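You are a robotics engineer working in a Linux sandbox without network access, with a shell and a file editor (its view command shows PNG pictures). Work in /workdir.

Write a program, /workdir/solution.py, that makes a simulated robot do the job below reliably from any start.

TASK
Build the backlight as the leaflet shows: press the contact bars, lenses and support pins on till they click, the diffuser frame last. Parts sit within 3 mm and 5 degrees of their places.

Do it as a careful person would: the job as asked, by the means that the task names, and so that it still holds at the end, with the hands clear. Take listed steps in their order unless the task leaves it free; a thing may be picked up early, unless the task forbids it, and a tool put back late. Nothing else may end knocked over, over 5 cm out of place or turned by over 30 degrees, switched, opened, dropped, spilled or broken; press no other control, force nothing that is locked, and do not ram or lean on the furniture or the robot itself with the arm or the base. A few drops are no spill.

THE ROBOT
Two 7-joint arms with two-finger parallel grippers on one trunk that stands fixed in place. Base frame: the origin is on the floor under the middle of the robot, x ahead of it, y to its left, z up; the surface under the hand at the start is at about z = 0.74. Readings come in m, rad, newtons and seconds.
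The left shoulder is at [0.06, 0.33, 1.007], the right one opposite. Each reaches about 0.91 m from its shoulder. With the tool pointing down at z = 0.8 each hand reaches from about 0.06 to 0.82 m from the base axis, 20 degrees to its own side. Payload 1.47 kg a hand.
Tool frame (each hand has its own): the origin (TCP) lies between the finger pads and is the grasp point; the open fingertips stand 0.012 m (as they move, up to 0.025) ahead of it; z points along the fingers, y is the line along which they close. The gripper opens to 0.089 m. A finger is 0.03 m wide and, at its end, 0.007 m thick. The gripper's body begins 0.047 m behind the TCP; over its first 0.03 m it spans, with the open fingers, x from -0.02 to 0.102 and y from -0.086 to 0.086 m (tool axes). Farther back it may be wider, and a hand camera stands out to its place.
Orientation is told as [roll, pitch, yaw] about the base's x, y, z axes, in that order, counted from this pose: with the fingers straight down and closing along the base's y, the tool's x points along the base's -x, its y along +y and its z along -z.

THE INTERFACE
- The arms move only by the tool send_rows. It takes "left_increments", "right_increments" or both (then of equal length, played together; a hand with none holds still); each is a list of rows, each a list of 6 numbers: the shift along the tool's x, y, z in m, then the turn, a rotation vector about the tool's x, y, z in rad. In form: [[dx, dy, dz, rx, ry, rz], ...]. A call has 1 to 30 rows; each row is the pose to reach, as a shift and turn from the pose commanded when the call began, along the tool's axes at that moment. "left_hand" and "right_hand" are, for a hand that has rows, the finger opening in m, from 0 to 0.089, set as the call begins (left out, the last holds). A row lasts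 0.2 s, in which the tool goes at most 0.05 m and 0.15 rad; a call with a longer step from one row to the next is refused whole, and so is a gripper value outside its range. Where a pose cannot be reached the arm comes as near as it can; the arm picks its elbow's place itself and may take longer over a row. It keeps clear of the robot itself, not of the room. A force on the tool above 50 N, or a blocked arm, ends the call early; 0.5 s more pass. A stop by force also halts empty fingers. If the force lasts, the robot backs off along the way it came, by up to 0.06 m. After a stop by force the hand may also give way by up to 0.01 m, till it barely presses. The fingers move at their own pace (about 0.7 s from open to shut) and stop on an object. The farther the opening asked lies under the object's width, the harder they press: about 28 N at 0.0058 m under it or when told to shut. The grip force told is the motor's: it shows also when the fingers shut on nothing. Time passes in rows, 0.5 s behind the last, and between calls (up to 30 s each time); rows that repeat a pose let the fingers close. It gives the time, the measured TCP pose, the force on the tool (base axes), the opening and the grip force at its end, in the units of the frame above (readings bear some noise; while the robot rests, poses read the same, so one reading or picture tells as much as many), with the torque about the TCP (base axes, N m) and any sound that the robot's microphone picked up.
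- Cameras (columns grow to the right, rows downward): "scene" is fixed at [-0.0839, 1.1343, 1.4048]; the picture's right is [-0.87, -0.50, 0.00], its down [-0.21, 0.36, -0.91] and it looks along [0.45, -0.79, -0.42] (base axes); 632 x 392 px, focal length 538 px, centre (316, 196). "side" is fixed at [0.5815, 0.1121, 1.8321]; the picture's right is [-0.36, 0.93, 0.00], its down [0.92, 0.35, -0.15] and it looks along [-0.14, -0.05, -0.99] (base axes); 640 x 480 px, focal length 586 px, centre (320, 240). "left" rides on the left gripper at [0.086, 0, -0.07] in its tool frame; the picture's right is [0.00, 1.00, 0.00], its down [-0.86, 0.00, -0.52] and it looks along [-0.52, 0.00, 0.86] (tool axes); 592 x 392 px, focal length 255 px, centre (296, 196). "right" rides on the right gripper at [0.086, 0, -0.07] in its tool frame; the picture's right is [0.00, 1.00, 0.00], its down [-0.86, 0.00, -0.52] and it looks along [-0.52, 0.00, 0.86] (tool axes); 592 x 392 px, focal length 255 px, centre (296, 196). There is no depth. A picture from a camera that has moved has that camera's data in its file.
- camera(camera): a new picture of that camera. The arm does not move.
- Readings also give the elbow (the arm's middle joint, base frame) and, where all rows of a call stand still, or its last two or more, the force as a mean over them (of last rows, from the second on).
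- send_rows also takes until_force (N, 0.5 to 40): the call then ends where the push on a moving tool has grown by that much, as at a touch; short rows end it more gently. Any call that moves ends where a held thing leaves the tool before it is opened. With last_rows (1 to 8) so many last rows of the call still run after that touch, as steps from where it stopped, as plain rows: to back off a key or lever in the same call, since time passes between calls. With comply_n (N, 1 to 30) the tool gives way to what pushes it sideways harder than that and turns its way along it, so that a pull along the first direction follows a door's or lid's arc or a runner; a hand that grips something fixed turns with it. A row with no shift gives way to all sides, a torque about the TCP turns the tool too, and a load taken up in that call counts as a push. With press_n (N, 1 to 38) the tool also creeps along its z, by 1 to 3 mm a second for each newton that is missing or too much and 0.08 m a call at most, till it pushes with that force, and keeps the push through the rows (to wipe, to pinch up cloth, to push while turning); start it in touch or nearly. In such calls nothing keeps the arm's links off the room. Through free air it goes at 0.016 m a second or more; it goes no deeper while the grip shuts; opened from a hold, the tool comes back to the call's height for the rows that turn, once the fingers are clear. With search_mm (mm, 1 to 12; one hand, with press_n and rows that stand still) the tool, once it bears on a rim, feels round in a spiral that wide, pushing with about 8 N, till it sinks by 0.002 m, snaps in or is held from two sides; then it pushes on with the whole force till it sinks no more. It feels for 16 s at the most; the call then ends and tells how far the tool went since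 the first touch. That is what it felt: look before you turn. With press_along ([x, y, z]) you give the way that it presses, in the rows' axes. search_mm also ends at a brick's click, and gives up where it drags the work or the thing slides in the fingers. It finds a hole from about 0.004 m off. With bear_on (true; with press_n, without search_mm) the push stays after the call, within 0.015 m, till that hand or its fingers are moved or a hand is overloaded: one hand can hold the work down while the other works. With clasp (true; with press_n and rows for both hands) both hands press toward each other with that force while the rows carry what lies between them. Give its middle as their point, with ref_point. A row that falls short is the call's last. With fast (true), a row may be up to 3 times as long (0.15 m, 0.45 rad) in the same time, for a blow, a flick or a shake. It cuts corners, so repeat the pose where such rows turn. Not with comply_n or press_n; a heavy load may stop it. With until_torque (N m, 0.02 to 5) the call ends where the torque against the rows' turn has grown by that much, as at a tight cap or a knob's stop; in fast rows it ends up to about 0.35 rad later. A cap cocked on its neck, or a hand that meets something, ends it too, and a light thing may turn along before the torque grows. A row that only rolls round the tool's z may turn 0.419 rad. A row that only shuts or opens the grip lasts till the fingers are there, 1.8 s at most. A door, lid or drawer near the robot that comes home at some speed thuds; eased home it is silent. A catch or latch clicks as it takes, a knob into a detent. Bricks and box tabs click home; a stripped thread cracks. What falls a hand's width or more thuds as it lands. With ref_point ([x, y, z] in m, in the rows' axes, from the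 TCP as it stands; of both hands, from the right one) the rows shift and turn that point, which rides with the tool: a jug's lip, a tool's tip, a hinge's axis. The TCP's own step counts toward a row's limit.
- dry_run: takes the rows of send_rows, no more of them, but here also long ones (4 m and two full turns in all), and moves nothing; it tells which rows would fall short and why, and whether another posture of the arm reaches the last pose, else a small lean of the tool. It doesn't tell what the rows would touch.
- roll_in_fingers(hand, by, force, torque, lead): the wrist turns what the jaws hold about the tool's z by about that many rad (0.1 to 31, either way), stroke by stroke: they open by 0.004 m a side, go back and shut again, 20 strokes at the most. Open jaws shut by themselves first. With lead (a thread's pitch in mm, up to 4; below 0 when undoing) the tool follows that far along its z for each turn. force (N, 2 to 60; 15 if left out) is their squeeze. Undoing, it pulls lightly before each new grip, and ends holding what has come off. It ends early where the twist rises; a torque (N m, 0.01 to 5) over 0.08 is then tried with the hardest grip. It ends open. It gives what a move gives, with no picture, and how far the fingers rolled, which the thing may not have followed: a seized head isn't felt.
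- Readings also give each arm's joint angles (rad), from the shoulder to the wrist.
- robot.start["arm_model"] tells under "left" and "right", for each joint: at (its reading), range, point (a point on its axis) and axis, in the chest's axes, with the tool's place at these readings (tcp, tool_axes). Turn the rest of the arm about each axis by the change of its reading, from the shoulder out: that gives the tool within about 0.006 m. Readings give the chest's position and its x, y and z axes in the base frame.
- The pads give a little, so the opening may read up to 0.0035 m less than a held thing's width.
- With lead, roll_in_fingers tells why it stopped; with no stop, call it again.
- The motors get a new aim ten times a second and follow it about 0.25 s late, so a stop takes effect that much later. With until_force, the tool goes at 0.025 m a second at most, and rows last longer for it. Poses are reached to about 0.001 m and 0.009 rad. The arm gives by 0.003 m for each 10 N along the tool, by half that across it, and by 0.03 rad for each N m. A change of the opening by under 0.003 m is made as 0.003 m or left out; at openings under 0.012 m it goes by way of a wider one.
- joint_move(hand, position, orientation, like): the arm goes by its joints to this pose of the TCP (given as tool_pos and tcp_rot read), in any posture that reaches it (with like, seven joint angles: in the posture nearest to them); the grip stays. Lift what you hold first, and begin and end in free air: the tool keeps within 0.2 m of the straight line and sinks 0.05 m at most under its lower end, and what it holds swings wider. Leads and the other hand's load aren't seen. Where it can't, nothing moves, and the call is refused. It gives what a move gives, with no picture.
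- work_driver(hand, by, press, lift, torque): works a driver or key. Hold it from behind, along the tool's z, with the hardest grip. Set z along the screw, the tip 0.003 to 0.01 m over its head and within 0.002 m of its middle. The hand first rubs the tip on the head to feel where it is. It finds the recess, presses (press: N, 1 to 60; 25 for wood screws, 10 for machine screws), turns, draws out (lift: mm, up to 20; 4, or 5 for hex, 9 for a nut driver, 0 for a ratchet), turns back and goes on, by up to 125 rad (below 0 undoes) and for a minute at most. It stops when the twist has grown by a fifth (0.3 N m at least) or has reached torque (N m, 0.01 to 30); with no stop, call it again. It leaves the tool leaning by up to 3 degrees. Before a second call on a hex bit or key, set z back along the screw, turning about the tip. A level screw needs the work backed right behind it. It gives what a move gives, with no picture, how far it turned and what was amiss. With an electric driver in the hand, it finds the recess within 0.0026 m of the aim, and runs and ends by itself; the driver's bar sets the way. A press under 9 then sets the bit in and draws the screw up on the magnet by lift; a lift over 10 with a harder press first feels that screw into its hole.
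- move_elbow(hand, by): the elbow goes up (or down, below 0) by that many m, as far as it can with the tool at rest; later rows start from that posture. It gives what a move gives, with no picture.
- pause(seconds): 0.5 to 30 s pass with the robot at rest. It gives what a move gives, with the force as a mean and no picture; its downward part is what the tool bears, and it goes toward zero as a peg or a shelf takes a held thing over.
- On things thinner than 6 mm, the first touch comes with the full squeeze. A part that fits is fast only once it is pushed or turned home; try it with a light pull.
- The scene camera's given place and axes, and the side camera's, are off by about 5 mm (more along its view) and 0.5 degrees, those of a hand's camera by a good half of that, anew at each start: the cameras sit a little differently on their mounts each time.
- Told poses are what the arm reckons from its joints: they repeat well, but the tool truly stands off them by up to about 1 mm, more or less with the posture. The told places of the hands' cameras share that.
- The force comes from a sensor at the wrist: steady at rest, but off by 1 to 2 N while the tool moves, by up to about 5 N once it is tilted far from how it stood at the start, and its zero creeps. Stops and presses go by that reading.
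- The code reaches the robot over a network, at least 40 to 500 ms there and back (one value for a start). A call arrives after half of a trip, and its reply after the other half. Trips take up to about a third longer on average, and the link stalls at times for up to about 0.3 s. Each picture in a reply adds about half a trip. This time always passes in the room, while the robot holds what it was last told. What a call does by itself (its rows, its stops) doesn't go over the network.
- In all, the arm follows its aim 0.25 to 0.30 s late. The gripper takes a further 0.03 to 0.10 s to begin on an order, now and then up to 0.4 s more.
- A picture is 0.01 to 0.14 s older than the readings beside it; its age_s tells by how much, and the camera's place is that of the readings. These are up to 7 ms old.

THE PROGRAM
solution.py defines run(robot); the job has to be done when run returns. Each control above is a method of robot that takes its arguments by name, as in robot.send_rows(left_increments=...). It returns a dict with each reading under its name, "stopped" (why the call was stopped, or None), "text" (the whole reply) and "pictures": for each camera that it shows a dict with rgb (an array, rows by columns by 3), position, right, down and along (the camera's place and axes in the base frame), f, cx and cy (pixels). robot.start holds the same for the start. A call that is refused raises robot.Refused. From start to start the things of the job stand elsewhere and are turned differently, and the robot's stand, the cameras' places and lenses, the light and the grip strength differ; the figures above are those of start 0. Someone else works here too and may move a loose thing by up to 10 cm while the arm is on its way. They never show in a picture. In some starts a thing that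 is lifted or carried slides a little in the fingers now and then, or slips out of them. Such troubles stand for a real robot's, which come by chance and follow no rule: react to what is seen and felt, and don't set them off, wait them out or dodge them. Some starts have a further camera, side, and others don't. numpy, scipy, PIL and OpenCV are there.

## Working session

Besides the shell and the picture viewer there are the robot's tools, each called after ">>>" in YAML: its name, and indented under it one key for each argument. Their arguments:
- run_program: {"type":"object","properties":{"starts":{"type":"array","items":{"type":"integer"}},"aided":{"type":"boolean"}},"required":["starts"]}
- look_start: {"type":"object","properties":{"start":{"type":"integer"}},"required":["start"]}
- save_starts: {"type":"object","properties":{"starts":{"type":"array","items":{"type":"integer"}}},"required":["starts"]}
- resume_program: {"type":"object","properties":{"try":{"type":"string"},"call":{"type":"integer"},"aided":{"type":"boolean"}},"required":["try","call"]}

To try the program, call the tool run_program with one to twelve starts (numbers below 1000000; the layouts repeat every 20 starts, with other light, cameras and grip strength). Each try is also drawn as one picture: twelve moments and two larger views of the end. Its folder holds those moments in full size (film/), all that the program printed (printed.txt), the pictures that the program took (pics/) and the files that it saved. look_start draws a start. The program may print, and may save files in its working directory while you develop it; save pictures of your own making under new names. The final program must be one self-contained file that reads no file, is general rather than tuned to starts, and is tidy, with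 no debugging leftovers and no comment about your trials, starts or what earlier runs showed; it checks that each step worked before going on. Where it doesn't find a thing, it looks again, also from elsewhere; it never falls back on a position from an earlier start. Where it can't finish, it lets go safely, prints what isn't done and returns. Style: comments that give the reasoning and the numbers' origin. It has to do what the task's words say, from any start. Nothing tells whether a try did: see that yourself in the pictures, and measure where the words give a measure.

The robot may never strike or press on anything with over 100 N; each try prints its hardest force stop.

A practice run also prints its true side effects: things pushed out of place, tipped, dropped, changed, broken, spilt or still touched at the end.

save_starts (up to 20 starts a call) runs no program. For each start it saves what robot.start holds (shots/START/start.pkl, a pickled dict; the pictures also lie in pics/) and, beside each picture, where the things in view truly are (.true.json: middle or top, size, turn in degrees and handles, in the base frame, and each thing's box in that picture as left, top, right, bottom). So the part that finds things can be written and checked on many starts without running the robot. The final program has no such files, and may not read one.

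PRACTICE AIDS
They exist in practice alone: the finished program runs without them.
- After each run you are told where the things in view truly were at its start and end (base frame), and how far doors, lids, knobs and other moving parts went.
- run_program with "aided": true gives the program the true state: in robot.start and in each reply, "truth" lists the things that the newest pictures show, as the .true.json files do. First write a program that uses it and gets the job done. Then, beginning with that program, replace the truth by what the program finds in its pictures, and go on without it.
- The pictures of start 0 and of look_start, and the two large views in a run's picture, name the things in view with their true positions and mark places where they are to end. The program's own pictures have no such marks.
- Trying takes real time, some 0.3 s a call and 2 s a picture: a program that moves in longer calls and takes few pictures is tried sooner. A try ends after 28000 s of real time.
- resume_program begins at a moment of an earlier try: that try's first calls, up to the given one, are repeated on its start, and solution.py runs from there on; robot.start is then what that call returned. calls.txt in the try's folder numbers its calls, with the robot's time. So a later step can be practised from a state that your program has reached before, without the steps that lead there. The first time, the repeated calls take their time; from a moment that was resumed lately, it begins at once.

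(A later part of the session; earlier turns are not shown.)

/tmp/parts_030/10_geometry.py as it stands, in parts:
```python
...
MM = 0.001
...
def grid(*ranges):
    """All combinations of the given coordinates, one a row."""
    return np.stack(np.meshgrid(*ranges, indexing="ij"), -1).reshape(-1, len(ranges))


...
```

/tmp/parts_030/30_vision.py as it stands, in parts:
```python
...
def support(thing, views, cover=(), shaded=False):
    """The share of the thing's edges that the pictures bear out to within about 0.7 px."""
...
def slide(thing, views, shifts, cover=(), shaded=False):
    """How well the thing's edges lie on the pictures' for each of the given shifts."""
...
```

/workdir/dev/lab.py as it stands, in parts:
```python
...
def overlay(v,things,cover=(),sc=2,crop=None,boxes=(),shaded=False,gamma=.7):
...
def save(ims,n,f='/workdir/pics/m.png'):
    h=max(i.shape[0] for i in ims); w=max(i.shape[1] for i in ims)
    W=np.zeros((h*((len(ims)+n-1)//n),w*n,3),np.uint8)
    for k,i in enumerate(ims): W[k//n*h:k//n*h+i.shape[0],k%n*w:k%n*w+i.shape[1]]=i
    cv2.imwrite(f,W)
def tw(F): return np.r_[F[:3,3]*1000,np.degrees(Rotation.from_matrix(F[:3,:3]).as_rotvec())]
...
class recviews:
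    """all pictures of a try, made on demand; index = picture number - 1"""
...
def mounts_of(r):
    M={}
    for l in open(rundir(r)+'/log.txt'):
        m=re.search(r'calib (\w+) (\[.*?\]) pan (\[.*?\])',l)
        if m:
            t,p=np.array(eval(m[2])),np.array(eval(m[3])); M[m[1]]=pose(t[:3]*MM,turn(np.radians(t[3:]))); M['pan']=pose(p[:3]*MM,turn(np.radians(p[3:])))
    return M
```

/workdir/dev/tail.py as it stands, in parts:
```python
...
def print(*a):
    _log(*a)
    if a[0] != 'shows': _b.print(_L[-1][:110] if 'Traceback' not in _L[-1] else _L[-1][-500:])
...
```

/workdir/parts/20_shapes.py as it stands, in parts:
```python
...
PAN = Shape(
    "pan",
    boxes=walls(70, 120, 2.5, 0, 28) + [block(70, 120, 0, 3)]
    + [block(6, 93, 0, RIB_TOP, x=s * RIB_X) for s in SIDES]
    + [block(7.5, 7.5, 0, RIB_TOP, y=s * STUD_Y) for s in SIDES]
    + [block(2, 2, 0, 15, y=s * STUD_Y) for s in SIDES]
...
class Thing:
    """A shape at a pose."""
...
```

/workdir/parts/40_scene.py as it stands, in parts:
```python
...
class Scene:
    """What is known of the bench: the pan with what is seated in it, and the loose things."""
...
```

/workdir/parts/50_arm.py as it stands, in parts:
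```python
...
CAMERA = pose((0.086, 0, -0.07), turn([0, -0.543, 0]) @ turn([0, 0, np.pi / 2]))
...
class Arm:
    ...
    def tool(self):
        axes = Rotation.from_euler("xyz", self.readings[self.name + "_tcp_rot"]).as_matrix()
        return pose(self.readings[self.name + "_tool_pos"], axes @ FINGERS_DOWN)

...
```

```bash
cd /workdir; for d in runs/02[04689]* runs/03*; do echo -n "${d:14}: "; grep "calib" $d/log.txt | sed 's/.*calib \(.\)[a-z]* \[[^,]*, [^,]*, \([^,]*\),.*pan \[[^,]*, [^,]*, \([^,]*\),.*/\1 \2 \3/' | tr '\n' ' '; echo -n "; "; done; echo; grep "held s" runs/031_start218/log.txt | cut -c1-200 | awk '{print $2,$5,$(NF-3)}' | tr '\n' ';'; sed -n 161,221p parts/30_vision.py
```

```text
103: r 1.77 750.2 l -2.12 749.9 [454 p79 864s] cpu {'t': 864, 'calibrate': 5, 'take_in': 45, 'get_ready': 20, 'confirm': 7, 'choose': 4, 'refit': 0, 'lower': 0, 'pick': 1, 'fit_held': 0, 'check_seat': 1, 'look_over': 1} 68 ; 105: r -4.39 750.0 l -1.55 749.7 [445 p87 720s] cpu {'t': 720, 'calibrate': 5, 'take_in': 56, 'get_ready': 20, 'confirm': 12, 'choose': 3, 'refit': 0, 'lower': 0, 'pick': 0, 'fit_held': 0, 'check_seat': 0, 'look_over': 2} 85 ; 109: r -3.12 749.7 l -4.09 749.2 [575 p94 1058s] cpu {'t': 1058, 'calibrate': 5, 'take_in': 60, 'get_ready': 19, 'confirm': 10, 'choose': 7, 'refit': 0, 'lower': 0, 'pick': 1, 'fit_held': 0, 'check_seat': 1, 'look_over': 7} 93 ; 112: r 7.26 750.0 l 0.33 749.4 [665 p110 1217s] cpu {'t': 1217, 'calibrate': 5, 'take_in': 68, 'get_ready': 20, 'confirm': 13, 'choose': 6, 'refit': 0, 'lower': 0, 'pick': 1, 'fit_held': 0, 'check_seat': 1, 'look_over': 9} 105 ; 114: r -5.8 750.1 l -0.33 749.8 [440 p76 813s] cpu {'t': 813, 'calibrate': 5, 'take_in': 43, 'get_ready': 19, 'confirm': 7, 'choose': 3, 'refit': 0, 'lower': 0, 'pick': 1, 'fit_held':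 0, 'check_seat': 1, 'look_over': 3} 64 ; 115: r -0.65 749.9 l -3.43 749.6 [390 p73 741s] cpu {'t': 741, 'calibrate': 5, 'take_in': 71, 'get_ready': 20, 'confirm': 0, 'choose': 1, 'refit': 0, 'lower': 0, 'pick': 1, 'fit_held': 0, 'check_seat': 0, 'look_over': 41} 94 ; 117: r -2.35 749.3 l -4.93 750.7 [426 p81 677s] cpu {'t': 677, 'calibrate': 5, 'take_in': 55, 'get_ready': 19, 'confirm': 11, 'choose': 3, 'refit': 0, 'lower': 0, 'pick': 0, 'fit_held': 0, 'check_seat': 0} 82 ; 119: r 4.39 748.6 l -2.9 750.0 [913 p205 1450s] cpu {'t': 1450, 'calibrate': 5, 'take_in': 178, 'get_ready': 20, 'confirm': 8, 'choose': 4, 'refit': 0, 'lower': 0, 'pick': 1, 'fit_held': 0, 'check_seat': 0, 'look_over': 122} 239 ; 105: r -4.39 749.9 l -1.53 749.7 [645 p101 1164s] cpu {'t': 1164, 'calibrate': 8, 'take_in': 108, 'get_ready': 28, 'confirm': 15, 'choose': 6, 'refit': 0, 'lower': 0, 'pick': 1, 'fit_held': 0, 'shows_seated': 0, 'check_seat': 0, 'look_over': 8} 162 ; 115: r -0.64 749.9 l -3.39 749.6 [654 p107 1214s] cpu {'t': 1214, 'calibrate': 8, 'take_in': 91, 'get_ready': 31, 'confirm': 13, 'choose': 4, 'refit': 0, 'lower': 0, 'pick': 1, 'fit_held': 1, 'shows_seated': 0, 'check_seat': 0, 'look_over': 4} 130 ; 117: r -2.39 749.2 l -4.94 750.8 [762 p113 1332s] cpu {'t': 1332, 'calibrate': 8, 'take_in': 96, 'get_ready': 29, 'confirm': 13, 'choose': 15, 'refit': 0, 'lower': 0, 'pick': 1, 'fit_held': 1, 'shows_seated': 0, 'check_seat': 0, 'look_over': 2} 151 ; 119: r 4.34 748.7 l -2.92 750.0 [494 p76 820s] cpu {'t': 820, 'calibrate': 8, 'take_in': 79, 'get_ready': 30, 'confirm': 9, 'choose': 4, 'refit': 0, 'lower': 0, 'pick': 1, 'fit_held': 0, 'shows_seated': 0, 'check_seat': 0, 'look_over': 3} 118 ; 124: r 3.43 749.2 l 1.11 750.6 [482 p73 956s] cpu {'t': 956, 'calibrate': 8, 'take_in': 68, 'get_ready':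 29, 'confirm': 9, 'choose': 4, 'refit': 0, 'lower': 0, 'pick': 1, 'fit_held': 0, 'shows_seated': 0, 'check_seat': 0} 106 ; 126: r -2.74 750.2 l 0.88 749.5 [260 p62 695s] cpu {'t': 695, 'calibrate': 8, 'take_in': 240, 'get_ready': 30, 'confirm': 2, 'choose': 0, 'refit': 0, 'lower': 0, 'pick': 0, 'fit_held': 0, 'look_over': 186, 'shows_seated': 0, 'check_seat': 0} 269 ; 128: r -3.2 749.9 l -0.43 749.8 [494 p82 869s] cpu {'t': 869, 'calibrate': 8, 'take_in': 119, 'get_ready': 29, 'confirm': 12, 'choose': 3, 'refit': 0, 'lower': 0, 'pick': 1, 'fit_held': 0, 'shows_seated': 0, 'check_seat': 0, 'look_over': 15} 161 ; 138: r -1.88 749.7 l -2.06 749.4 [539 p83 971s] cpu {'t': 971, 'calibrate': 8, 'take_in': 84, 'get_ready': 29, 'confirm': 10, 'choose': 4, 'refit': 0, 'lower': 0, 'pick': 1, 'fit_held': 0, 'shows_seated': 0, 'check_seat': 0, 'look_over': 4} 119 ; 143: r -6.3 749.6 l 3.39 749.7 [527 p94 1103s] cpu {'t': 1103, 'calibrate': 7, 'take_in': 223, 'get_ready': 27, 'confirm': 12, 'choose': 3, 'refit': 0, 'lower': 0, 'pick': 1, 'look_over': 75, 'fit_held': 0, 'shows_seated': 0, 'check_seat': 0} 264 ; 144: r 5.08 750.0 l -0.57 749.7 [229 p54 598s] cpu {'t': 598, 'calibrate': 8, 'take_in': 208, 'get_ready': 28, 'confirm': 2, 'choose': 0, 'refit': 0, 'lower': 0, 'pick': 0, 'look_over': 151, 'fit_held': 0, 'shows_seated': 0, 'check_seat': 0} 238 ; 147: r -1.64 750.3 l -3.63 749.7 [268 p51 504s] cpu {'t': 504, 'calibrate': 7, 'take_in': 121, 'get_ready': 28, 'confirm': 7, 'choose': 1, 'refit': 0, 'lower': 0, 'pick': 0, 'look_over': 19, 'fit_held': 0, 'shows_seated': 0, 'check_seat': 0} 150 ; 150: r -3.37 750.2 l 2.9 750.5 [321 p65 670s] cpu {'t': 670, 'calibrate': 8, 'take_in': 167, 'get_ready': 28, 'confirm': 9, 'choose': 1, 'refit': 0, 'lower': 0, 'pick': 0, 'look_over': 48,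 'fit_held': 0, 'shows_seated': 0, 'check_seat': 0} 200 ; 153: r -8.79 749.9 l 0.43 749.2 [359 p67 739s] cpu {'t': 739, 'calibrate': 8, 'take_in': 152, 'get_ready': 28, 'confirm': 8, 'choose': 1, 'refit': 0, 'lower': 0, 'pick': 0, 'look_over': 43, 'fit_held': 0, 'shows_seated': 0, 'check_seat': 0} 185 ; 156: r 0.39 748.9 l -8.77 749.4 [287 p52 652s] cpu {'t': 652, 'calibrate': 7, 'take_in': 128, 'get_ready': 28, 'confirm': 6, 'choose': 1, 'refit': 0, 'lower': 0, 'pick': 0, 'look_over': 26, 'fit_held': 0, 'shows_seated': 0, 'check_seat': 0} 154 ; 161: r -3.42 749.7 l 2.34 749.2 [1247 p198 2550s] cpu {'t': 2550, 'calibrate': 9, 'take_in': 279, 'get_ready': 31, 'confirm': 46, 'choose': 38, 'refit': 0, 'lower': 0, 'pick': 1, 'fit_held': 0, 'shows_seated': 0, 'check_seat': 0, 'look_over': 34, 'drag': 6} 570 ; 167: r 3.09 750.2 l 3.4 749.9 [2333 p530 5046s] cpu {'t': 5046, 'calibrate': 9, 'take_in': 964, 'get_ready': 31, 'confirm': 125, 'choose': 30, 'refit': 0, 'lower': 0, 'pick': 1, 'fit_held': 0, 'shows_seated': 0, 'check_seat': 0, 'look_over': 345, 'drag': 18} 1753 ; 174: r 1.73 750.0 l -5.05 750.1 [1105 p190 2031s] cpu {'t': 2031, 'calibrate': 9, 'take_in': 265, 'get_ready': 31, 'confirm': 40, 'choose': 22, 'refit': 0, 'lower': 0, 'pick': 1, 'fit_held': 0, 'shows_seated': 0, 'check_seat': 0, 'look_over': 58, 'drag': 7} 489 ; 163: r -0.81 750.8 l 0.93 750.1 [452 p97 943s] cpu {'t': 943, 'calibrate': 7, 'take_in': 238, 'get_ready': 26, 'confirm': 21, 'choose': 3, 'refit': 0, 'lower': 0, 'pick': 0, 'fit_held': 0, 'shows_seated': 0, 'check_seat': 0, 'look_over': 34} 350 ; 200: r -3.38 749.7 l 0.01 748.8 [519 p77 936s] cpu {'t': 936, 'calibrate': 7, 'take_in': 83, 'get_ready': 29, 'confirm': 10, 'choose': 4, 'refit': 0, 'lower': 0, 'pick': 1, 'fit_held': 0, 'shows_seated': 0,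 'check_seat': 0, 'look_over': 5} 118 ; 202: r -1.13 749.3 l 4.68 749.8 [460 p67 765s] cpu {'t': 765, 'calibrate': 7, 'take_in': 66, 'get_ready': 28, 'confirm': 8, 'choose': 3, 'refit': 0, 'lower': 0, 'pick': 1, 'fit_held': 0, 'shows_seated': 0, 'check_seat': 0} 100 ; 205: r 0.58 749.6 l 2.07 749.7 [493 p74 864s] cpu {'t': 864, 'calibrate': 7, 'take_in': 79, 'get_ready': 29, 'confirm': 10, 'choose': 4, 'refit': 0, 'lower': 0, 'pick': 1, 'fit_held': 0, 'shows_seated': 0, 'check_seat': 0} 115 ; 208: r 1.1 750.3 l -2.8 749.9 [541 p82 911s] cpu {'t': 911, 'calibrate': 7, 'take_in': 92, 'get_ready': 28, 'confirm': 12, 'choose': 3, 'refit': 0, 'lower': 0, 'pick': 1, 'fit_held': 0, 'shows_seated': 0, 'check_seat': 0, 'look_over': 3} 133 ; 211: r 4.77 749.9 l 2.39 749.4 [530 p88 1171s] cpu {'t': 1171, 'calibrate': 7, 'take_in': 118, 'get_ready': 27, 'confirm': 10, 'choose': 2, 'refit': 0, 'lower': 0, 'pick': 1, 'fit_held': 0, 'shows_seated': 0, 'check_seat': 0, 'look_over': 22} 160 ; 213: r 1.98 750.2 l 1.41 750.3 [492 p74 902s] cpu {'t': 902, 'calibrate': 7, 'take_in': 80, 'get_ready': 29, 'confirm': 9, 'choose': 3, 'refit': 0, 'lower': 0, 'pick': 1, 'fit_held': 0, 'shows_seated': 0, 'check_seat': 0, 'look_over': 3} 112 ; 216: r -1.7 749.7 l 0.61 749.0 [485 p73 1016s] cpu {'t': 1016, 'calibrate': 7, 'take_in': 78, 'get_ready': 28, 'confirm': 10, 'choose': 3, 'refit': 0, 'lower': 0, 'pick': 1, 'fit_held': 0, 'shows_seated': 0, 'check_seat': 0} 114 ; 219: r -4.04 750.1 l 0.38 749.6 [487 p75 879s] cpu {'t': 879, 'calibrate': 8, 'take_in': 87, 'get_ready': 28, 'confirm': 10, 'choose': 4, 'refit': 0, 'lower': 0, 'pick': 1, 'fit_held': 0, 'shows_seated': 0, 'check_seat': 0, 'look_over': 2} 126 ; 201: r -4.04 750.0 l 1.35 750.1 [641 p99 1156s] cpu {'t': 1156, 'calibrate': 9, 'take_in':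 130, 'get_ready': 31, 'confirm': 18, 'choose': 11, 'refit': 0, 'lower': 0, 'pick': 1, 'fit_held': 0, 'shows_seated': 0, 'check_seat': 0, 'look_over': 7} 195 ; 203: r -5.04 750.0 l 0.23 749.6 [458 p67 938s] cpu {'t': 938, 'calibrate': 8, 'take_in': 85, 'get_ready': 33, 'confirm': 8, 'choose': 4, 'refit': 0, 'lower': 0, 'pick': 1, 'fit_held': 0, 'shows_seated': 0, 'check_seat': 0} 122 ; 204: r -5.58 750.1 l -1.77 749.1 [565 p85 966s] cpu {'t': 966, 'calibrate': 8, 'take_in': 107, 'get_ready': 32, 'confirm': 12, 'choose': 8, 'refit': 0, 'lower': 0, 'pick': 1, 'fit_held': 0, 'shows_seated': 0, 'check_seat': 0, 'look_over': 1} 161 ; 206: r -6.99 749.7 l -2.12 750.4 [472 p73 878s] cpu {'t': 878, 'calibrate': 8, 'take_in': 85, 'get_ready': 32, 'confirm': 9, 'choose': 3, 'refit': 0, 'lower': 0, 'pick': 1, 'fit_held': 0, 'shows_seated': 0, 'check_seat': 0} 121 ; 207: r -1.45 749.7 l -1.55 750.2 [469 p72 809s] cpu {'t': 809, 'calibrate': 8, 'take_in': 82, 'get_ready': 32, 'confirm': 10, 'choose': 3, 'refit': 0, 'lower': 0, 'pick': 1, 'fit_held': 0, 'shows_seated': 0, 'check_seat': 0} 120 ; 209: r 4.28 750.0 l 3.87 749.7 [657 p106 1135s] cpu {'t': 1135, 'calibrate': 8, 'take_in': 124, 'get_ready': 33, 'confirm': 21, 'choose': 8, 'refit': 0, 'lower': 0, 'pick': 1, 'fit_held': 0, 'shows_seated': 0, 'check_seat': 0, 'look_over': 4} 193 ; 210: r -3.55 749.8 l -1.46 750.0 [430 p64 862s] cpu {'t': 862, 'calibrate': 8, 'take_in': 79, 'get_ready': 31, 'confirm': 7, 'choose': 2, 'refit': 0, 'lower': 0, 'pick': 1, 'fit_held': 0, 'shows_seated': 0, 'check_seat': 0} 108 ; 212: r -3.2 750.1 l -1.38 749.9 [602 p91 1320s] cpu {'t': 1320, 'calibrate': 8, 'take_in': 111, 'get_ready': 31, 'confirm': 13, 'choose': 14, 'refit': 0, 'lower': 0, 'pick': 1, 'fit_held': 0, 'shows_seated': 0, 'check_seat':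 0, 'look_over': 11} 176 ; 214: r 2.41 749.0 l -9.07 750.2 [624 p102 1192s] cpu {'t': 1192, 'calibrate': 8, 'take_in': 143, 'get_ready': 32, 'confirm': 16, 'choose': 3, 'refit': 0, 'lower': 0, 'pick': 1, 'fit_held': 0, 'shows_seated': 0, 'check_seat': 0, 'look_over': 17} 190 ; 215: r 4.06 749.9 l 1.82 749.2 [532 p80 1012s] cpu {'t': 1012, 'calibrate': 9, 'take_in': 102, 'get_ready': 33, 'confirm': 11, 'choose': 4, 'refit': 0, 'lower': 0, 'pick': 1, 'fit_held': 0, 'shows_seated': 0, 'check_seat': 0, 'look_over': 2} 141 ; 217: r 5.42 748.8 l -5.95 749.5 [577 p82 1051s] cpu {'t': 1051, 'calibrate': 8, 'take_in': 102, 'get_ready': 32, 'confirm': 12, 'choose': 15, 'refit': 0, 'lower': 0, 'pick': 1, 'fit_held': 0, 'shows_seated': 0, 'check_seat': 0, 'look_over': 2} 157 ; 218: r -3.94 746.9 l 6.25 749.6 [470 p74 888s] cpu {'t': 888, 'calibrate': 9, 'take_in': 86, 'get_ready': 32, 'confirm': 11, 'choose': 4, 'refit': 0, 'lower': 0, 'pick': 1, 'fit_held': 0, 'shows_seated': 0, 'check_seat': 0, 'look_over': 3} 129 ; 300: r -1.64 750.0 l 1.18 749.9 [503 p79 886s] cpu {'t': 886, 'calibrate': 9, 'take_in': 102, 'get_ready': 36, 'confirm': 12, 'choose': 4, 'refit': 0, 'lower': 0, 'pick': 1, 'fit_held': 0, 'shows_seated': 0, 'check_seat': 0, 'look_over': 4} 143 ; 301: r 2.64 749.9 l 1.41 750.1 [505 p79 1032s] cpu {'t': 1032, 'calibrate': 8, 'take_in': 117, 'get_ready': 35, 'confirm': 12, 'choose': 3, 'refit': 0, 'lower': 0, 'pick': 1, 'fit_held': 0, 'shows_seated': 0, 'check_seat': 0, 'look_over': 8} 160 ; 302: r -2.42 749.8 l 0.82 749.7 [476 p71 826s] cpu {'t': 826, 'calibrate': 10, 'take_in': 89, 'get_ready': 36, 'confirm': 9, 'choose': 4, 'refit': 0, 'lower': 0, 'pick': 1, 'fit_held': 0, 'shows_seated': 0, 'check_seat': 0} 128 ; 303: r 1.43 749.5 l 4.32 750.5 [454 p69 830s] cpu {'t':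 830, 'calibrate': 8, 'take_in': 88, 'get_ready': 35, 'confirm': 8, 'choose': 4, 'refit': 0, 'lower': 0, 'pick': 1, 'fit_held': 0, 'shows_seated': 0, 'check_seat': 0, 'look_over': 1} 123 ; 304: r 1.91 750.2 l -0.64 750.7 [470 p70 909s] cpu {'t': 909, 'calibrate': 9, 'take_in': 89, 'get_ready': 36, 'confirm': 9, 'choose': 4, 'refit': 0, 'lower': 0, 'pick': 1, 'fit_held': 0, 'shows_seated': 0, 'check_seat': 0} 129 ; 305: r -5.81 750.1 l -3.91 749.5 [499 p75 895s] cpu {'t': 895, 'calibrate': 9, 'take_in': 103, 'get_ready': 36, 'confirm': 10, 'choose': 4, 'refit': 0, 'lower': 0, 'pick': 1, 'fit_held': 0, 'shows_seated': 0, 'check_seat': 0} 147 ; 306: r 3.32 750.1 l -3.59 750.8 [524 p81 981s] cpu {'t': 981, 'calibrate': 10, 'take_in': 105, 'get_ready': 36, 'confirm': 10, 'choose': 4, 'refit': 0, 'lower': 0, 'pick': 1, 'fit_held': 0, 'shows_seated': 0, 'check_seat': 0} 150 ; 307: r 5.09 749.7 l 5.3 751.9 [768 p133 1329s] cpu {'t': 1329, 'calibrate': 8, 'take_in': 180, 'get_ready': 35, 'confirm': 29, 'choose': 10, 'refit': 0, 'lower': 0, 'pick': 1, 'fit_held': 0, 'shows_seated': 0, 'check_seat': 0, 'look_over': 31} 273 ; 308: r -0.92 749.9 l 6.62 750.0 [478 p71 822s] cpu {'t': 822, 'calibrate': 8, 'take_in': 88, 'get_ready': 35, 'confirm': 9, 'choose': 4, 'refit': 0, 'lower': 0, 'pick': 1, 'fit_held': 0, 'shows_seated': 0, 'check_seat': 0} 127 ; 309: r 1.61 750.0 l -5.81 749.8 [586 p84 1031s] cpu {'t': 1031, 'calibrate': 8, 'take_in': 106, 'get_ready': 36, 'confirm': 11, 'choose': 9, 'refit': 0, 'lower': 0, 'pick': 1, 'fit_held': 0, 'shows_seated': 0, 'check_seat': 0, 'look_over': 7} 154 ; 
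p13 s0.90 749.8,;p18 s0.89 749.6,;p23 s0.71 749.7,;p27 s0.67 750.3,;p31 s0.66 750.1,;p35 s0.60 747.9,;p39 s0.75 747.4,;p50 s0.44 746.5,;p54 s0.61 747.6,;p58 s0.62 747.7,;p62 s0.68 747.2,;p69 s0.73 747.0,;p74 s0.99 749.2,;def fit(loose, views, cover=(), shaded=False, mount_freedom=np.zeros((0, 6)), reaches=(4, 3, 2, 2)):
    """Moves things (pairs of a thing and its freedom) till their edges lie on the pictures'.
    With mount_freedom the camera's mount, shared by the views, is fitted too; the outline of
    the open fingers, whose place is known, then counts as well."""
    ways = [way for _, way in loose] + [mount_freedom]
    ends = np.cumsum([0] + [len(way) for way in ways])
    spans = [slice(a, b) for a, b in zip(ends, ends[1:])]
    frames, cameras = [thing.frame for thing, _ in loose], [view.camera for view in views]
    amounts = np.zeros(ends[-1])
    for reach in reaches:
        rows, misses, weights = [], [], []
        for view in views:
            known = [(view.fingers, freedom(), slice(0))] if len(mount_freedom) else []
            for thing, way, span in [(*pair, span) for pair, span in zip(loose, spans)] + known:
                points, normals, looks = view.edges(thing, cover, shaded)
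                if not len(points):
                    continue
                miss, clear = view.match(points, normals, looks, reach)
                # Change of the picture position along the normal for a shift of the point.
                local = view.local(points)
                slope = np.column_stack([normals, -np.sum(normals * local[:, :2], 1) / local[:, 2]])
                slope *= view.focal / local[:, 2:]
                world = slope @ view.camera[:3, :3].T
                row = np.zeros((len(points), len(amounts)))
                row[:, span] = np.hstack([world, np.cross(points - thing.frame[:3, 3], world)]) @ way.T
                row[:, spans[-1]] = -np.hstack([slope, np.cross(local, slope)]) @ mount_freedom.T
                rows.append(row), misses.append(miss), weights.append(clear)
        if not rows:
            return
        rows, misses, weights = np.vstack(rows), np.concatenate(misses), np.concatenate(weights)
        step = np.zeros(len(amounts))
        for _ in range(4):
            # Cauchy weights drop samples that caught some other edge; neighbouring samples
            # err alike, so each counts as if it were 1 px unsure.
            weight = weights / (1 + ((misses - rows @ step) / (0.25 * reach)) ** 2)
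            step = np.linalg.solve(rows.T @ (rows * weight[:, None]) + np.eye(len(step)),
                                   rows.T @ (weight * misses) - amounts)
        amounts += step
        for (thing, way), span, frame in zip(loose, spans, frames):
            thing.frame = twisted(frame, amounts[span] @ way)
        for view, camera in zip(views, cameras):
            view.camera = camera @ twisted(np.eye(4), amounts[spans[-1]] @ mount_freedom)


def settle(thing, views, span, way, cover=(), shaded=False, heights=(0,)):
    """Looks for the thing within `span` of its pose, fits it there and gives the support."""
    steps = np.linspace(-span, span, 2 * int(np.clip(span / MM, 3, 15)) + 1)
    shifts = grid(steps, steps, heights)
    thing.frame = shifted(thing.frame, shifts[slide(thing, views, shifts, cover, shaded).argmax()])
    fit([(thing, way)], views, cover, shaded)
    return support(thing, views, cover, shaded)


def centre_on_fingers(views):
    """Shifts the views' camera in its mount till the open fingers show where they are. It may
    be off by 5 mm across its view and by twice that along it."""
    across, along = np.arange(-6, 6.1, 1) * MM, np.arange(-12, 12.1, 1) * MM
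    shifts = grid(across, across, along)
    scores = sum(slide(view.fingers, [view], -shifts @ view.camera[:3, :3].T) for view in views)
    for view in views:
        view.camera = view.camera @ pose(shifts[scores.argmax()])
```

```bash
cd /workdir; cat dev/lab.py dev/base.py | cut -c1-220; grep -n "def vantages" -A32 parts/60_plans.py; grep -n "class View" -A32 parts/30_vision.py; grep -n "def fingertip" -B2 -A48 parts/20_shapes.py
```

```text
import glob,pickle,sys,time,json,os
exec(''.join(open(f).read() for f in sorted(glob.glob('/workdir/parts/*.py'))))
np.set_printoptions(precision=2,suppress=True,linewidth=160)
R0=np.diag([-1.,1,-1])
def told(P): return pose(P['position'],turn(rotation_vector(np.column_stack([P['right'],P['down'],P['along']]))))
def load(f): return pickle.load(open(f,'rb'))
def oldview(f,mount=np.eye(4),h='right'):
    P=load(f); s=P['state']; tool=pose(s[h+'_tool_pos'],Rotation.from_euler('xyz',s[h+'_tcp_rot']).as_matrix()@R0)
    v=View(P,tool,inverse(tool)@told(P)@mount,s[h+'_grip_width']); v.truth=P.get('truth'); v.name=f[-12:-4]; return v
def from_truth(t):
    sh={'led strip':STRIP,'contact bar':BAR,'led lens':LENS,'support pin':PIN,'diffuser frame':FRAME,'backlight pan':PAN}.get(t['name'])
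    if sh is None: return None
    hz={STRIP:2,BAR:5.5,LENS:4.5,PIN:8.75,FRAME:11,PAN:14}[sh]*MM; a=np.radians(t['yaw'])
    R=turn([0,0,a+(0 if sh is BAR or sh.round else np.pi/2)])
    if t['tilt'] and sh.round: R=R@turn([0,np.radians(t['tilt']),0])
    return Thing(sh,pose(np.array(t['centre'])-hz*R[:,2],R))
def overlay(v,things,cover=(),sc=2,crop=None,boxes=(),shaded=False,gamma=.7):
    im=cv2.resize(v.rgb,None,fx=sc,fy=sc,interpolation=cv2.INTER_CUBIC); im=(np.clip(im/255,0,1)**gamma*255).astype('uint8')[:,:,::-1].copy()
    S=lambda p:tuple(np.round(((p+.5)*sc-.5)*16).astype(int))
    for t in things:
        p,n,l=v.edges(t,cover,shaded)
        if not len(p): continue
        o,c=v.match(p,n,l,2)
        for q,oo,cc in zip(v.project(p),o,c): cv2.circle(im,S(q),12,(0,255,0) if abs(oo)<.7 and cc>.4 else (0,0,255),-1,cv2.LINE_AA,4)
    for F,B in boxes:
        for b in B:
            c=carry(F,corners_of(b))
            for i in range(8):
                for j in(1,2,4):
                    if not i&j:
                        L=np.linspace(c[i],c[i|j],20); L=L[v.local(L)[:,2]>.02]
                        if len(L)>1: cv2.line(im,S(v.project(L[0])),S(v.project(L[-1])),(255,0,255),1,cv2.LINE_AA,4)
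    if crop is not None:
        (u,w),r=v.project(np.array(crop[0])),crop[1]; im=cv2.getRectSubPix(im,(2*r*sc,2*r*sc),(float(u*sc),float(w*sc)))
    cv2.putText(im,getattr(v,'name',''),(3,12),0,.45,(0,255,255),1)
    return im
def save(ims,n,f='/workdir/pics/m.png'):
    h=max(i.shape[0] for i in ims); w=max(i.shape[1] for i in ims)
    W=np.zeros((h*((len(ims)+n-1)//n),w*n,3),np.uint8)
    for k,i in enumerate(ims): W[k//n*h:k//n*h+i.shape[0],k%n*w:k%n*w+i.shape[1]]=i
    cv2.imwrite(f,W)
def tw(F): return np.r_[F[:3,3]*1000,np.degrees(Rotation.from_matrix(F[:3,:3]).as_rotvec())]
def rundir(r): return sorted(glob.glob(f'/workdir/runs/{r}*'))[0] if not os.path.isdir(r) else r
import zlib
def picfiles(r): return sorted((f for f in glob.glob(rundir(r)+'/pics/*.png') if not os.path.basename(f).startswith('000_')),key=lambda f:int(os.path.basename(f).split('_')[0]))
def loadrec(r): return pickle.loads(zlib.decompress(open(rundir(r)+'/rec.pkl','rb').read()))
def decode(rep,r):
    rep=dict(rep); rep['pictures']={c:dict(p,rgb=cv2.imread(picfiles(r)[p['rgb']])[:,:,::-1].copy()) for c,p in rep['pictures'].items()}; return rep
def jsonviews(r):
    out=[]
    for f in picfiles(r):
        P=json.load(open(f[:-3]+'json')); P['rgb']=cv2.imread(f)[:,:,::-1].copy(); v=View(P,told(P)@inverse(CAMERA),CAMERA,.088); v.name=f'p{len(out)+1}'; out.append(v)
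    return out
class recviews:
    """all pictures of a try, made on demand; index = picture number - 1"""
    def __init__(s,r,mounts={}):
        R={}; s.items=[]; s.r=r; s.mounts=mounts; s.files=picfiles(r)
        for name,args,rep in loadrec(r):
            if isinstance(rep,str): continue
            R.update(rep)
            if name=='camera':
                h=args['camera']; s.items.append((h,pose(R[h+'_tool_pos'],Rotation.from_euler('xyz',R[h+'_tcp_rot']).as_matrix()@R0),R[h+'_grip_width'],rep))
    def __len__(s): return len(s.items)
    def __getitem__(s,k):
        if isinstance(k,slice): return [s[i] for i in range(len(s))[k]]
        h,tool,w,rep=s.items[k]; P=rep['pictures'][h]; P=dict(P,rgb=cv2.imread(s.files[P['rgb']])[:,:,::-1].copy())
        v=View(P,tool,(inverse(tool)@told(P) if os.path.basename(rundir(s.r))<'015' else CAMERA)@s.mounts.get(h,np.eye(4)),w)
        v.truth=rep.get('truth'); v.h=h; v.w=w; v.name=f'p{k+1}'; return v
class End(BaseException): pass
class Replay:
    replay=True
    class Refused(Exception): pass
    def __init__(s,r,stop=10**9): s.log=loadrec(r); s.start=dict(s.log[0][2],pictures={h:json.load(open(f'{rundir(r)}/pics/000_{h}.json')) for h in ('left','right')}); s.k=1; s.r=r; s.stop=stop
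    def __getattr__(s,name):
        def call(**a):
            if s.k>=len(s.log) or s.k>s.stop: raise End('end')
            n,args,rep=s.log[s.k]
            if n!=name: raise End(f'diverged at {s.k}: {name} vs {n}')
            s.k+=1
            if isinstance(rep,str): raise s.Refused(rep)
            return decode(rep,s.r)
        return call
def replay(r,stop=10**9,patch=None):
    """runs the try's own solution.py on its recorded replies; gives its namespace, with the job as J"""
    N={'__name__':'x'}; exec(open(rundir(r)+'/solution.py').read(),N); N['_wrap'](N['Job'],'__init__',lambda _,j,*a:N.update(J=j))
    if patch: patch(N)
    try: N['run'](Replay(r,stop))
    except End as e: print(e)
    return N
def mounts_of(r):
    M={}
    for l in open(rundir(r)+'/log.txt'):
        m=re.search(r'calib (\w+) (\[.*?\]) pan (\[.*?\])',l)
        if m:
            t,p=np.array(eval(m[2])),np.array(eval(m[3])); M[m[1]]=pose(t[:3]*MM,turn(np.radians(t[3:]))); M['pan']=pose(p[:3]*MM,turn(np.radians(p[3:])))
    return M
import numpy as np, cv2, pickle, time
from scipy.spatial.transform import Rotation as Rot
R0=np.diag([-1.,1.,-1.])
def ori(roll=0,pitch=0,yaw=0): return Rot.from_euler('xyz',[roll,pitch,yaw]).as_matrix()@R0
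class Bot:
    def __init__(s,robot):
        s.r=robot; s.last=dict(robot.start); s.cmd={h:s.pose(h) for h in('left','right')}
    def upd(s,rep):
        for k,v in rep.items(): s.last[k]=v
        return rep
    def pose(s,h): return np.array(s.last[h+'_tool_pos']),ori(*s.last[h+'_tcp_rot'])
    def show(s,h,tag,rep=None):
        l=s.last; x=''
        if rep: x=' | '.join(t for t in rep['text'].split('\n') if not t.startswith(('t:','left_','right_','chest','left joints','right joints')))
        print(tag,l['t'],np.round(np.array(l[h+'_tool_pos'])*1000,1).tolist(),l[h+'_tcp_rot'],'F',l[h+'_force'],'M',l[h+'_moment'],'w',l[h+'_grip_width'],l[h+'_grip_force'],x)
    def move(s,h,p,R=None,step=0.04,rstep=0.13,grip=None,**kw):
        p0,Rc=s.cmd[h]; p=np.array(p,float)
        if R is None: R=Rc
        d=Rc.T@(p-p0); w=Rot.from_matrix(Rc.T@R).as_rotvec()
        n=int(max(1,np.ceil(np.linalg.norm(d)/step),np.ceil(np.linalg.norm(w)/rstep)))
        if n>30:
            rep=s.move(h,p0+Rc@d/2,Rc@Rot.from_rotvec(w/2).as_matrix(),step,rstep,grip,**kw)
            if rep['stopped']: return rep
            return s.move(h,p,R,step,rstep,grip,**kw)
        rows=[list(map(float,np.r_[d,w]*(i+1)/n)) for i in range(n)]
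        a={h+'_increments':rows}
        if grip is not None: a[h+'_hand']=grip
        rep=s.upd(s.r.send_rows(**a,**kw))
        pm,Rm=s.pose(h)
        if rep['stopped']:
            u=(p-p0)/max(1e-9,np.linalg.norm(p-p0)); s.cmd[h]=(p0+u*(u@(pm-p0)),R)
        elif np.linalg.norm(pm-p)>.004: s.show(h,'SHORT',rep); s.cmd[h]=(pm,Rm)
        else: s.cmd[h]=(p,R)
        return rep
    def rel(s,h,d,**kw): return s.move(h,s.cmd[h][0]+d,**kw)
    def still(s,h,n=1,**kw):
        rep=s.upd(s.r.send_rows(**{h+'_increments':[[0.]*6]*n},**kw)); s.cmd[h]=(s.pose(h)[0],s.cmd[h][1]); return rep
    def grip(s,h,w,n=1):
        return s.upd(s.r.send_rows(**{h+'_increments':[[0.]*6]*n,h+'_hand':w}))
    def pic(s,c,name=None):
        rep=s.upd(s.r.camera(camera=c)); P=rep['pictures'][c]
        if name:
            pickle.dump(dict(P,truth=rep.get('truth'),state={k:v for k,v in s.last.items() if k not in('pictures','truth','arm_model')}),open(name+'.pkl','wb'))
            cv2.imwrite(name+'.png',P['rgb'][:,:,::-1])
        return P
    def cam_at(s,h,target,dist,R,**kw):
        a=R@np.array([-0.517,0,0.856]); c=np.array(target)-dist*a
        return s.move(h,c-R@np.array([.086,0,-.07]),R,**kw)
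def T(st,name): 
    return [t for t in st['truth'] if name in t['name']]
def stretch(h,p,R):
    S=np.array([.06,.33 if h=='left' else -.33,1.007]); z=R[:,2]; v=np.array(p)-.2468*z-S
    a=v@z; return np.hypot(a,np.linalg.norm(v-a*z)-.076)
def pull(h,p,R,lim=.632):
    p=np.array(p,float); S=np.array([.06,.33 if h=='left' else -.33])
    while stretch(h,p,R)>lim: p[:2]+=.002*(S-p[:2])/np.linalg.norm(S-p[:2])
    return p
def campose(target,dist,R):
    a=R@np.array([-0.517,0,0.856]); return np.array(target)-dist*a-R@np.array([.086,0,-.07])
79:    def vantages(self, arms, target, reach, earlier=(), but=None, side=None):
80-        """Poses that show `target` from about `reach` away, if possible along a line 40 degrees
81-        off those of the earlier views, and so that faces with the normal +-`side` show."""
82-        obstacles = self.obstacles(but)
83-        probes = target + np.vstack([spokes(6) * 0.011 + 4 * MM * UP])
84-
85-        def options():
86-            for arm, yaw, lean, far in itertools.product(arms, self.yaws(16), (0, 0.28, 0.55), (1, 1.25, 1.6)):
87-                camera = pose(axes=attitude(yaw, lean)) @ CAMERA
88-                tool = pose(target - far * reach * camera[:3, 2] - camera[:3, 3], attitude(yaw, lean))
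89-                tool = arm.pulled_in(tool, 0.615)
90-                line = target - carry(tool, CAMERA[:3, 3])
91-                alike = sum(max(0, 0.7 - angle_between(line, target - view.eye)) for view in earlier)
92-                flat = max(0, angle_between(line, -UP) - 0.6)
93-                edge_on = 0 if side is None else max(0, 0.45 - abs(unit(line) @ side))
94-                cost = (self.effort(arm, tool) + 6 * (np.linalg.norm(line) / reach - 1) + 2 * lean
95-                        + 12 * (alike + flat + 2 * edge_on))
96-                yield cost, SimpleNamespace(arm=arm, tool=tool)
97-
98-        def clear(plan):
99-            if obstacles.room(plan.tool, hand_boxes(WIDE_OPEN), 0.02) >= 0.02:
100-                shown = in_view(plan.tool, WIDE_OPEN, probes, obstacles).mean()
101-                yield (10 * (1 - shown) if shown >= 0.5 else np.inf), plan
102-
103-        return cheapest(options(), clear)
104-
105-    def lookouts(self, spots, worth, earlier):
106-        """Poses that show the most worth of the given spots from near enough."""
107-        obstacles = self.obstacles()
108-        cover = Boxes(self.scene.fixed())
109-        places = grid(np.arange(-260, 221, 60), np.arange(-450, 481, 70), [0])
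110-
111-        def options():
16:class View:
17-    """A hand camera's picture, with the camera's pose and the hand as it stood."""
18-
19-    def __init__(self, picture, tool, mount, opening):
20-        self.rgb = np.asarray(picture["rgb"], np.float32)
21-        self.camera = tool @ mount
22-        self.focal, self.centre = picture["f"], np.array([picture["cx"], picture["cy"]]) - 0.5
23-        self.tool, self.hand = tool, (tool, hand_boxes(opening, grow=1.5)[IN_SIGHT])
24-        self.fingers = Thing(finger_outline(opening), tool)
25-        smooth = cv2.GaussianBlur(self.rgb, (0, 0), 0.6)
26-        self.slopes = [cv2.Sobel(smooth, -1, dx, 1 - dx, ksize=1) / 2 for dx in (1, 0)]
27-        self.grey_slopes = np.dstack([slope.mean(2) for slope in self.slopes])
28-        self.level = cv2.GaussianBlur(self.rgb.mean(2), (0, 0), 2) + 10
29-
30-    @property
31-    def eye(self):
32-        return self.camera[:3, 3]
33-
34-    def local(self, points):
35-        return (points - self.eye) @ self.camera[:3, :3]
36-
37-    def project(self, points):
38-        local = self.local(points)
39-        return self.focal * local[..., :2] / np.maximum(local[..., 2:], 1e-3) + self.centre
40-
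41-    def sees(self, points, cover=()):
42-        """Which points are in the picture, hidden neither by the hand nor by `cover`."""
43-        inside = (np.abs(self.project(points) - self.centre) < self.centre - 4).all(1)
44-        if inside.any():
45-            inside[inside] = ~Boxes([self.hand, *cover]).hide(self.eye, points[inside])
46-        return inside
47-
48-    def colours(self, points):
217-
218-
219:def fingertip(opening):
220-    """How far the fingertips stand ahead of the TCP: they swing on 55 mm links, from 12 mm
221-    when open to 25.2 mm at an opening of 18.4 mm."""
222-    return (25.2 - 55 + np.sqrt(55 ** 2 - (opening / MM / 2 - 9.2) ** 2)) * MM
223-
224-
225-def hand_boxes(opening, grow=0):
226-    """The hand in its tool frame; `grow` widens the fingers outward, in mm. From 8 mm behind its
227-    tip a finger has a round boss on its back (felt out on a wall: 15 mm wide and thick). Then
228-    come the two steps of its plate, its knuckle and link, and the body, camera and wrist."""
229-    half, tip = opening / MM / 2, fingertip(opening) / MM
230-    steps = [(4.5, 15.5, tip - 40, tip - 8), (7.7, 15.5, tip - 40, tip - 11),
231-             (15, 7, tip - 17.5, tip + grow), (15, 11.5, tip - 40, tip - 17.5 + grow),
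232-             (17, 18, tip - 55, tip - 40 + grow), (19, 38, -47, tip - 55 + grow)]
233-    fingers = [box((-wide - grow, wide + grow), (s * half, s * (half + thick + grow)), (back, front))
234-               for wide, thick, back, front in steps for s in SIDES]
235-    return np.array(fingers + [box((-20, 20), (-60, 60), (-77, -47)), box((20, 102), (-25, 25), (-95, -47)),
236-                               box((-42, 42), (-52, 52), (-150, -77)), block(45, 45, -290, -150)])
237-
238-
239-# Which of these boxes are the fingers, which the rest, and which show in the hand's pictures.
240-FINGERS, BODY, IN_SIGHT = slice(8), slice(8, None), slice(4, 12)
241-
242-
243-def finger_outline(opening):
244-    """The outline of the open fingers as the hand's own camera sees it, in the tool frame: of
245-    each finger the pad's far side and end, the tip, and the two steps of its back."""
246-    lines = [((-13.7, 0, -30), (-13.7, 0, -8)), ((-10, 0, -2.7), (10, 0, -2.7)), ((15, 3, -2.3), (15, 5.5, -2.3)),
247-             ((15, 7.9, -5), (15, 7.9, -14)), ((15, 9, -23), (15, 9, -33))]
248-    rows = []
249-    for (start, end), side in itertools.product(lines, SIDES):
250-        points = np.linspace(start, end, 3 + int(np.ptp([start, end], axis=0).max() / 2))
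251-        points = (points + np.array([0, opening / 2, fingertip(opening)]) / MM) * [1, side, 1]
252-        tangents = np.tile(-side * unit(points[-1] - points[0]), (len(points), 1))
253-        rows.append(edge_rows(points, tangents, DARK, 0 * points))
254-    return Shape("fingers", hand_boxes(opening)[FINGERS], rows)
```

```bash
cd /workdir; cat > dev/t53.py <<'EOF'
exec(open('/workdir/dev/lab.py').read())
def prep(r,h,first):
    M=mounts_of(r); V=recviews(r,M); vs=[v for v in V[1:9] if v.h==h]
    S=Scene(); S.pan=Thing(PAN,M['pan']); S.pan.frame[2,3]=.75 if first is None else first
    return S,vs,M
if __name__=='__main__':
  ims=[]
  for r,h in (('031_start218','right'),('032_start307','left'),('032_start300','left')):
    S,vs,M=prep(r,h,None)
    print(r,tw(M[h]),[round(np.degrees(np.arcsin(v.tool[2,0]))) for v in vs],[v.w for v in vs],[round(support(v.fingers,[v]),2) for v in vs], round(vs[0].focal,1))
    for v in vs[:2]: ims.append(overlay(v,[v.fingers],sc=2)[400:784,200:1000])
    for v in vs: v.camera=v.tool@CAMERA
    across, along = np.arange(-6, 6.1, 1) * MM, np.arange(-12, 12.1, 1) * MM
    shifts = grid(across, across, along)
    scores = sum(slide(view.fingers, [view], -shifts @ view.camera[:3, :3].T) for view in vs).reshape(13,13,25)
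    print(scores.max((0,1)).round(2), shifts[scores.argmax()]*1000)
  save(ims,2)
EOF
python dev/t53.py
```

```text
031_start218 [-0.29 -2.44 -3.94 -0.22 -0.07  0.11] [0, 0, 0, 0] [0.0889, 0.0889, 0.0889, 0.0889] [0.94, 0.87, 0.76, 0.9] 254.9
[1.6  1.73 1.93 1.82 1.91 1.88 2.25 2.65 3.15 2.46 2.09 1.95 1.93 1.82 1.75 1.69 1.5  1.38 1.35 1.33 1.33 1.29 1.17 1.27 1.25] [-1. -2. -4.]
032_start307 [-1.67  0.79  5.3  -0.28 -0.02  0.  ] [0, 0, 0, 0] [0.0888, 0.0888, 0.0888, 0.0888] [0.75, 0.82, 0.69, 0.87] 254.9
[1.41 1.41 1.39 1.48 1.33 1.41 1.32 1.47 1.45 1.44 1.69 1.92 1.86 1.82 1.94 2.03 2.58 3.18 2.84 2.02 1.96 1.9  1.95 1.83 1.78] [-2.  1.  5.]
032_start300 [ 2.93  0.89  1.18  0.23 -0.02 -0.03] [0, 0, 0, 0] [0.0888, 0.0888, 0.0888, 0.0888] [0.77, 0.8, 0.78, 0.9] 254.9
[1.26 1.25 1.49 1.55 1.68 1.75 1.83 1.91 1.98 1.98 2.17 2.04 2.51 3.33 3.23 2.29 2.01 2.11 1.91 2.   1.9  1.89 1.73 1.55 1.51] [3. 0. 1.]
```

View /workdir/pics/m.png

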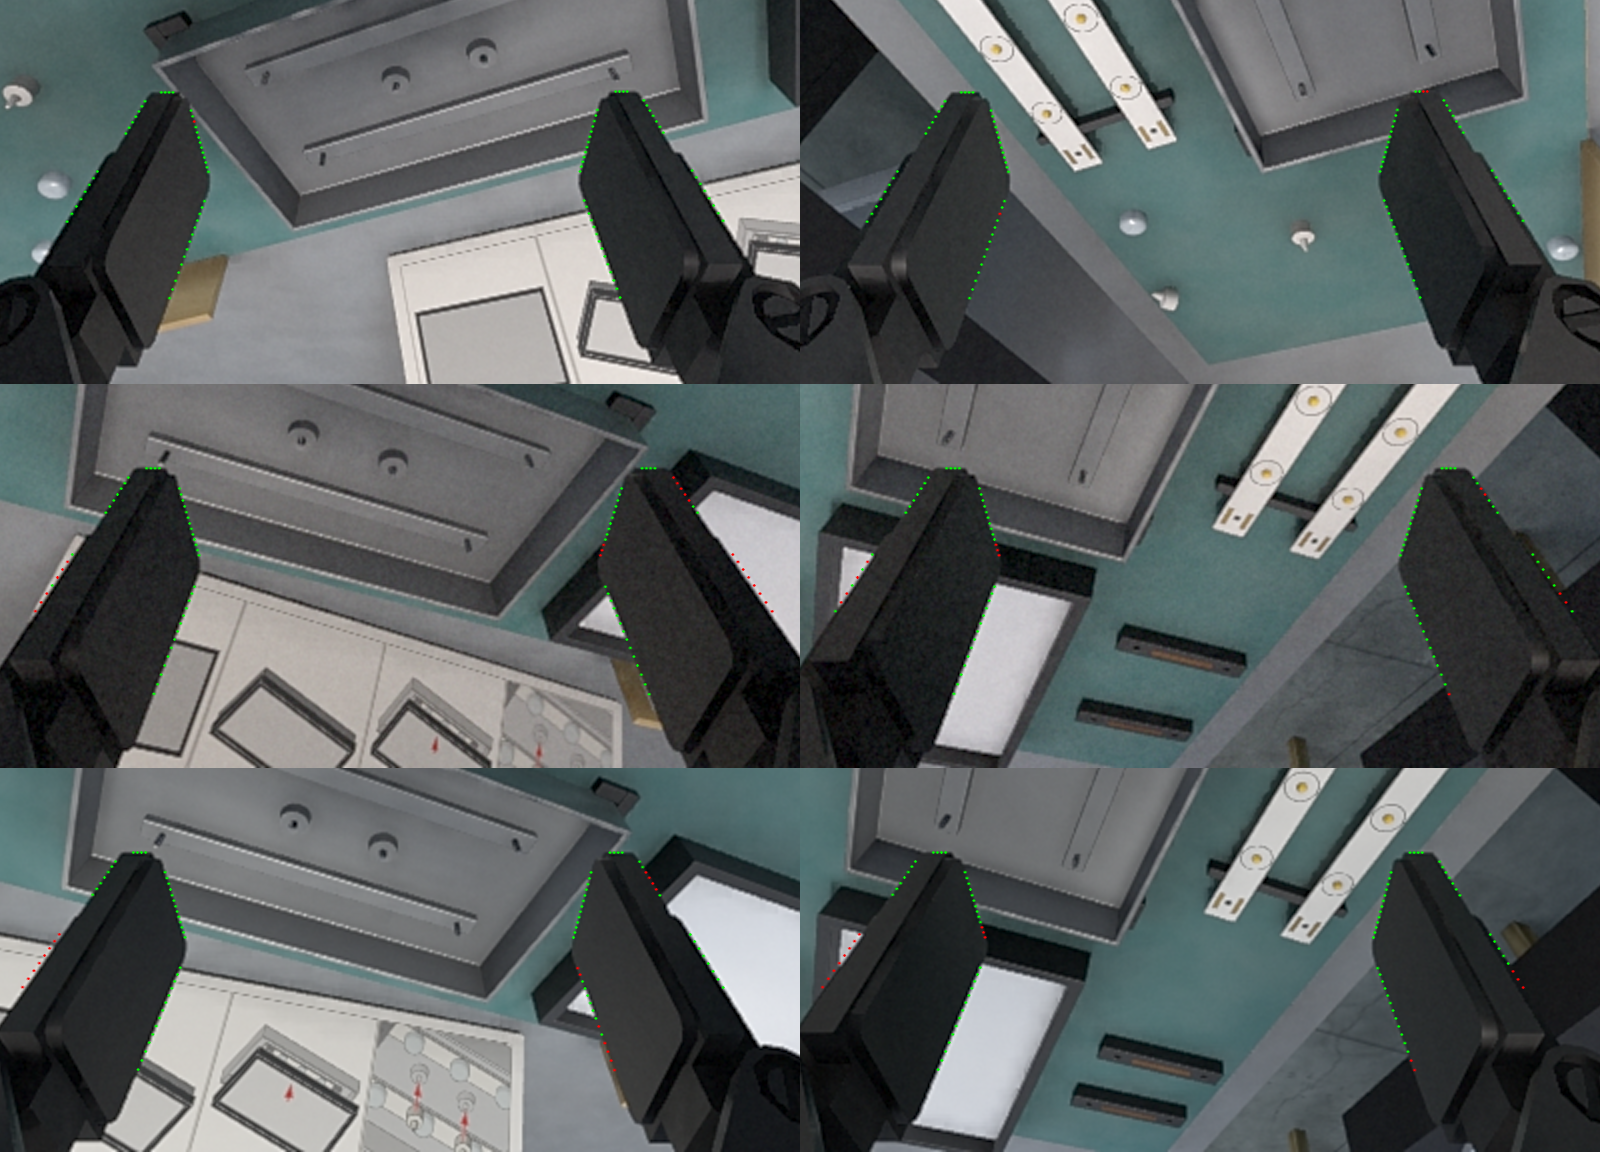

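```bash
cd /workdir; for r in 031_start218 032_start307 032_start300 024_start119; do echo $r; awk '/  plan /{a=$5; p=$6} /refit True/{sh=$6} /heard: snap/{n=split($0,x,"\\["); split(x[3],y,","); printf "%s %s %s; ", substr(a,1,1), sh, y[3]}' runs/$r/log.txt; echo; done
```

```text
031_start218
l bar  788.2] ; l bar  788.4] ; l lens  789.5] ; r lens  785.0] ; r lens  785.4] ; r lens  784.8] ; r lens  785.8] ; r lens  785.4] ; r pin  783.8] ; r pin  783.9] ; l frame  803.9] ; 
032_start307
l bar  789.5] ; l bar  790.6] ; l lens  790.8] ; r lens  790.3] ; r lens  787.8] ; r lens  788.7] ; r lens  787.6] ; r lens  787.5] ; r pin  786.7] ; r pin  786.7] ; l frame  806.4] ; 
032_start300
l bar  789.1] ; l bar  789.0] ; l lens  787.8] ; r lens  788.8] ; r lens  788.0] ; r lens  788.9] ; r lens  787.9] ; r lens  788.7] ; r pin  786.1] ; r pin  786.6] ; l frame  804.7] ; 
024_start119
l bar  790.8] ; l bar  793.7] ; r lens  786.3] ; r lens  787.1] ; r lens  786.4] ; r lens  786.9] ; r lens  787.3] ; r lens  786.5] ; r pin  785.1] ; l pin  785.8] ; l frame  804.5] ; 
```

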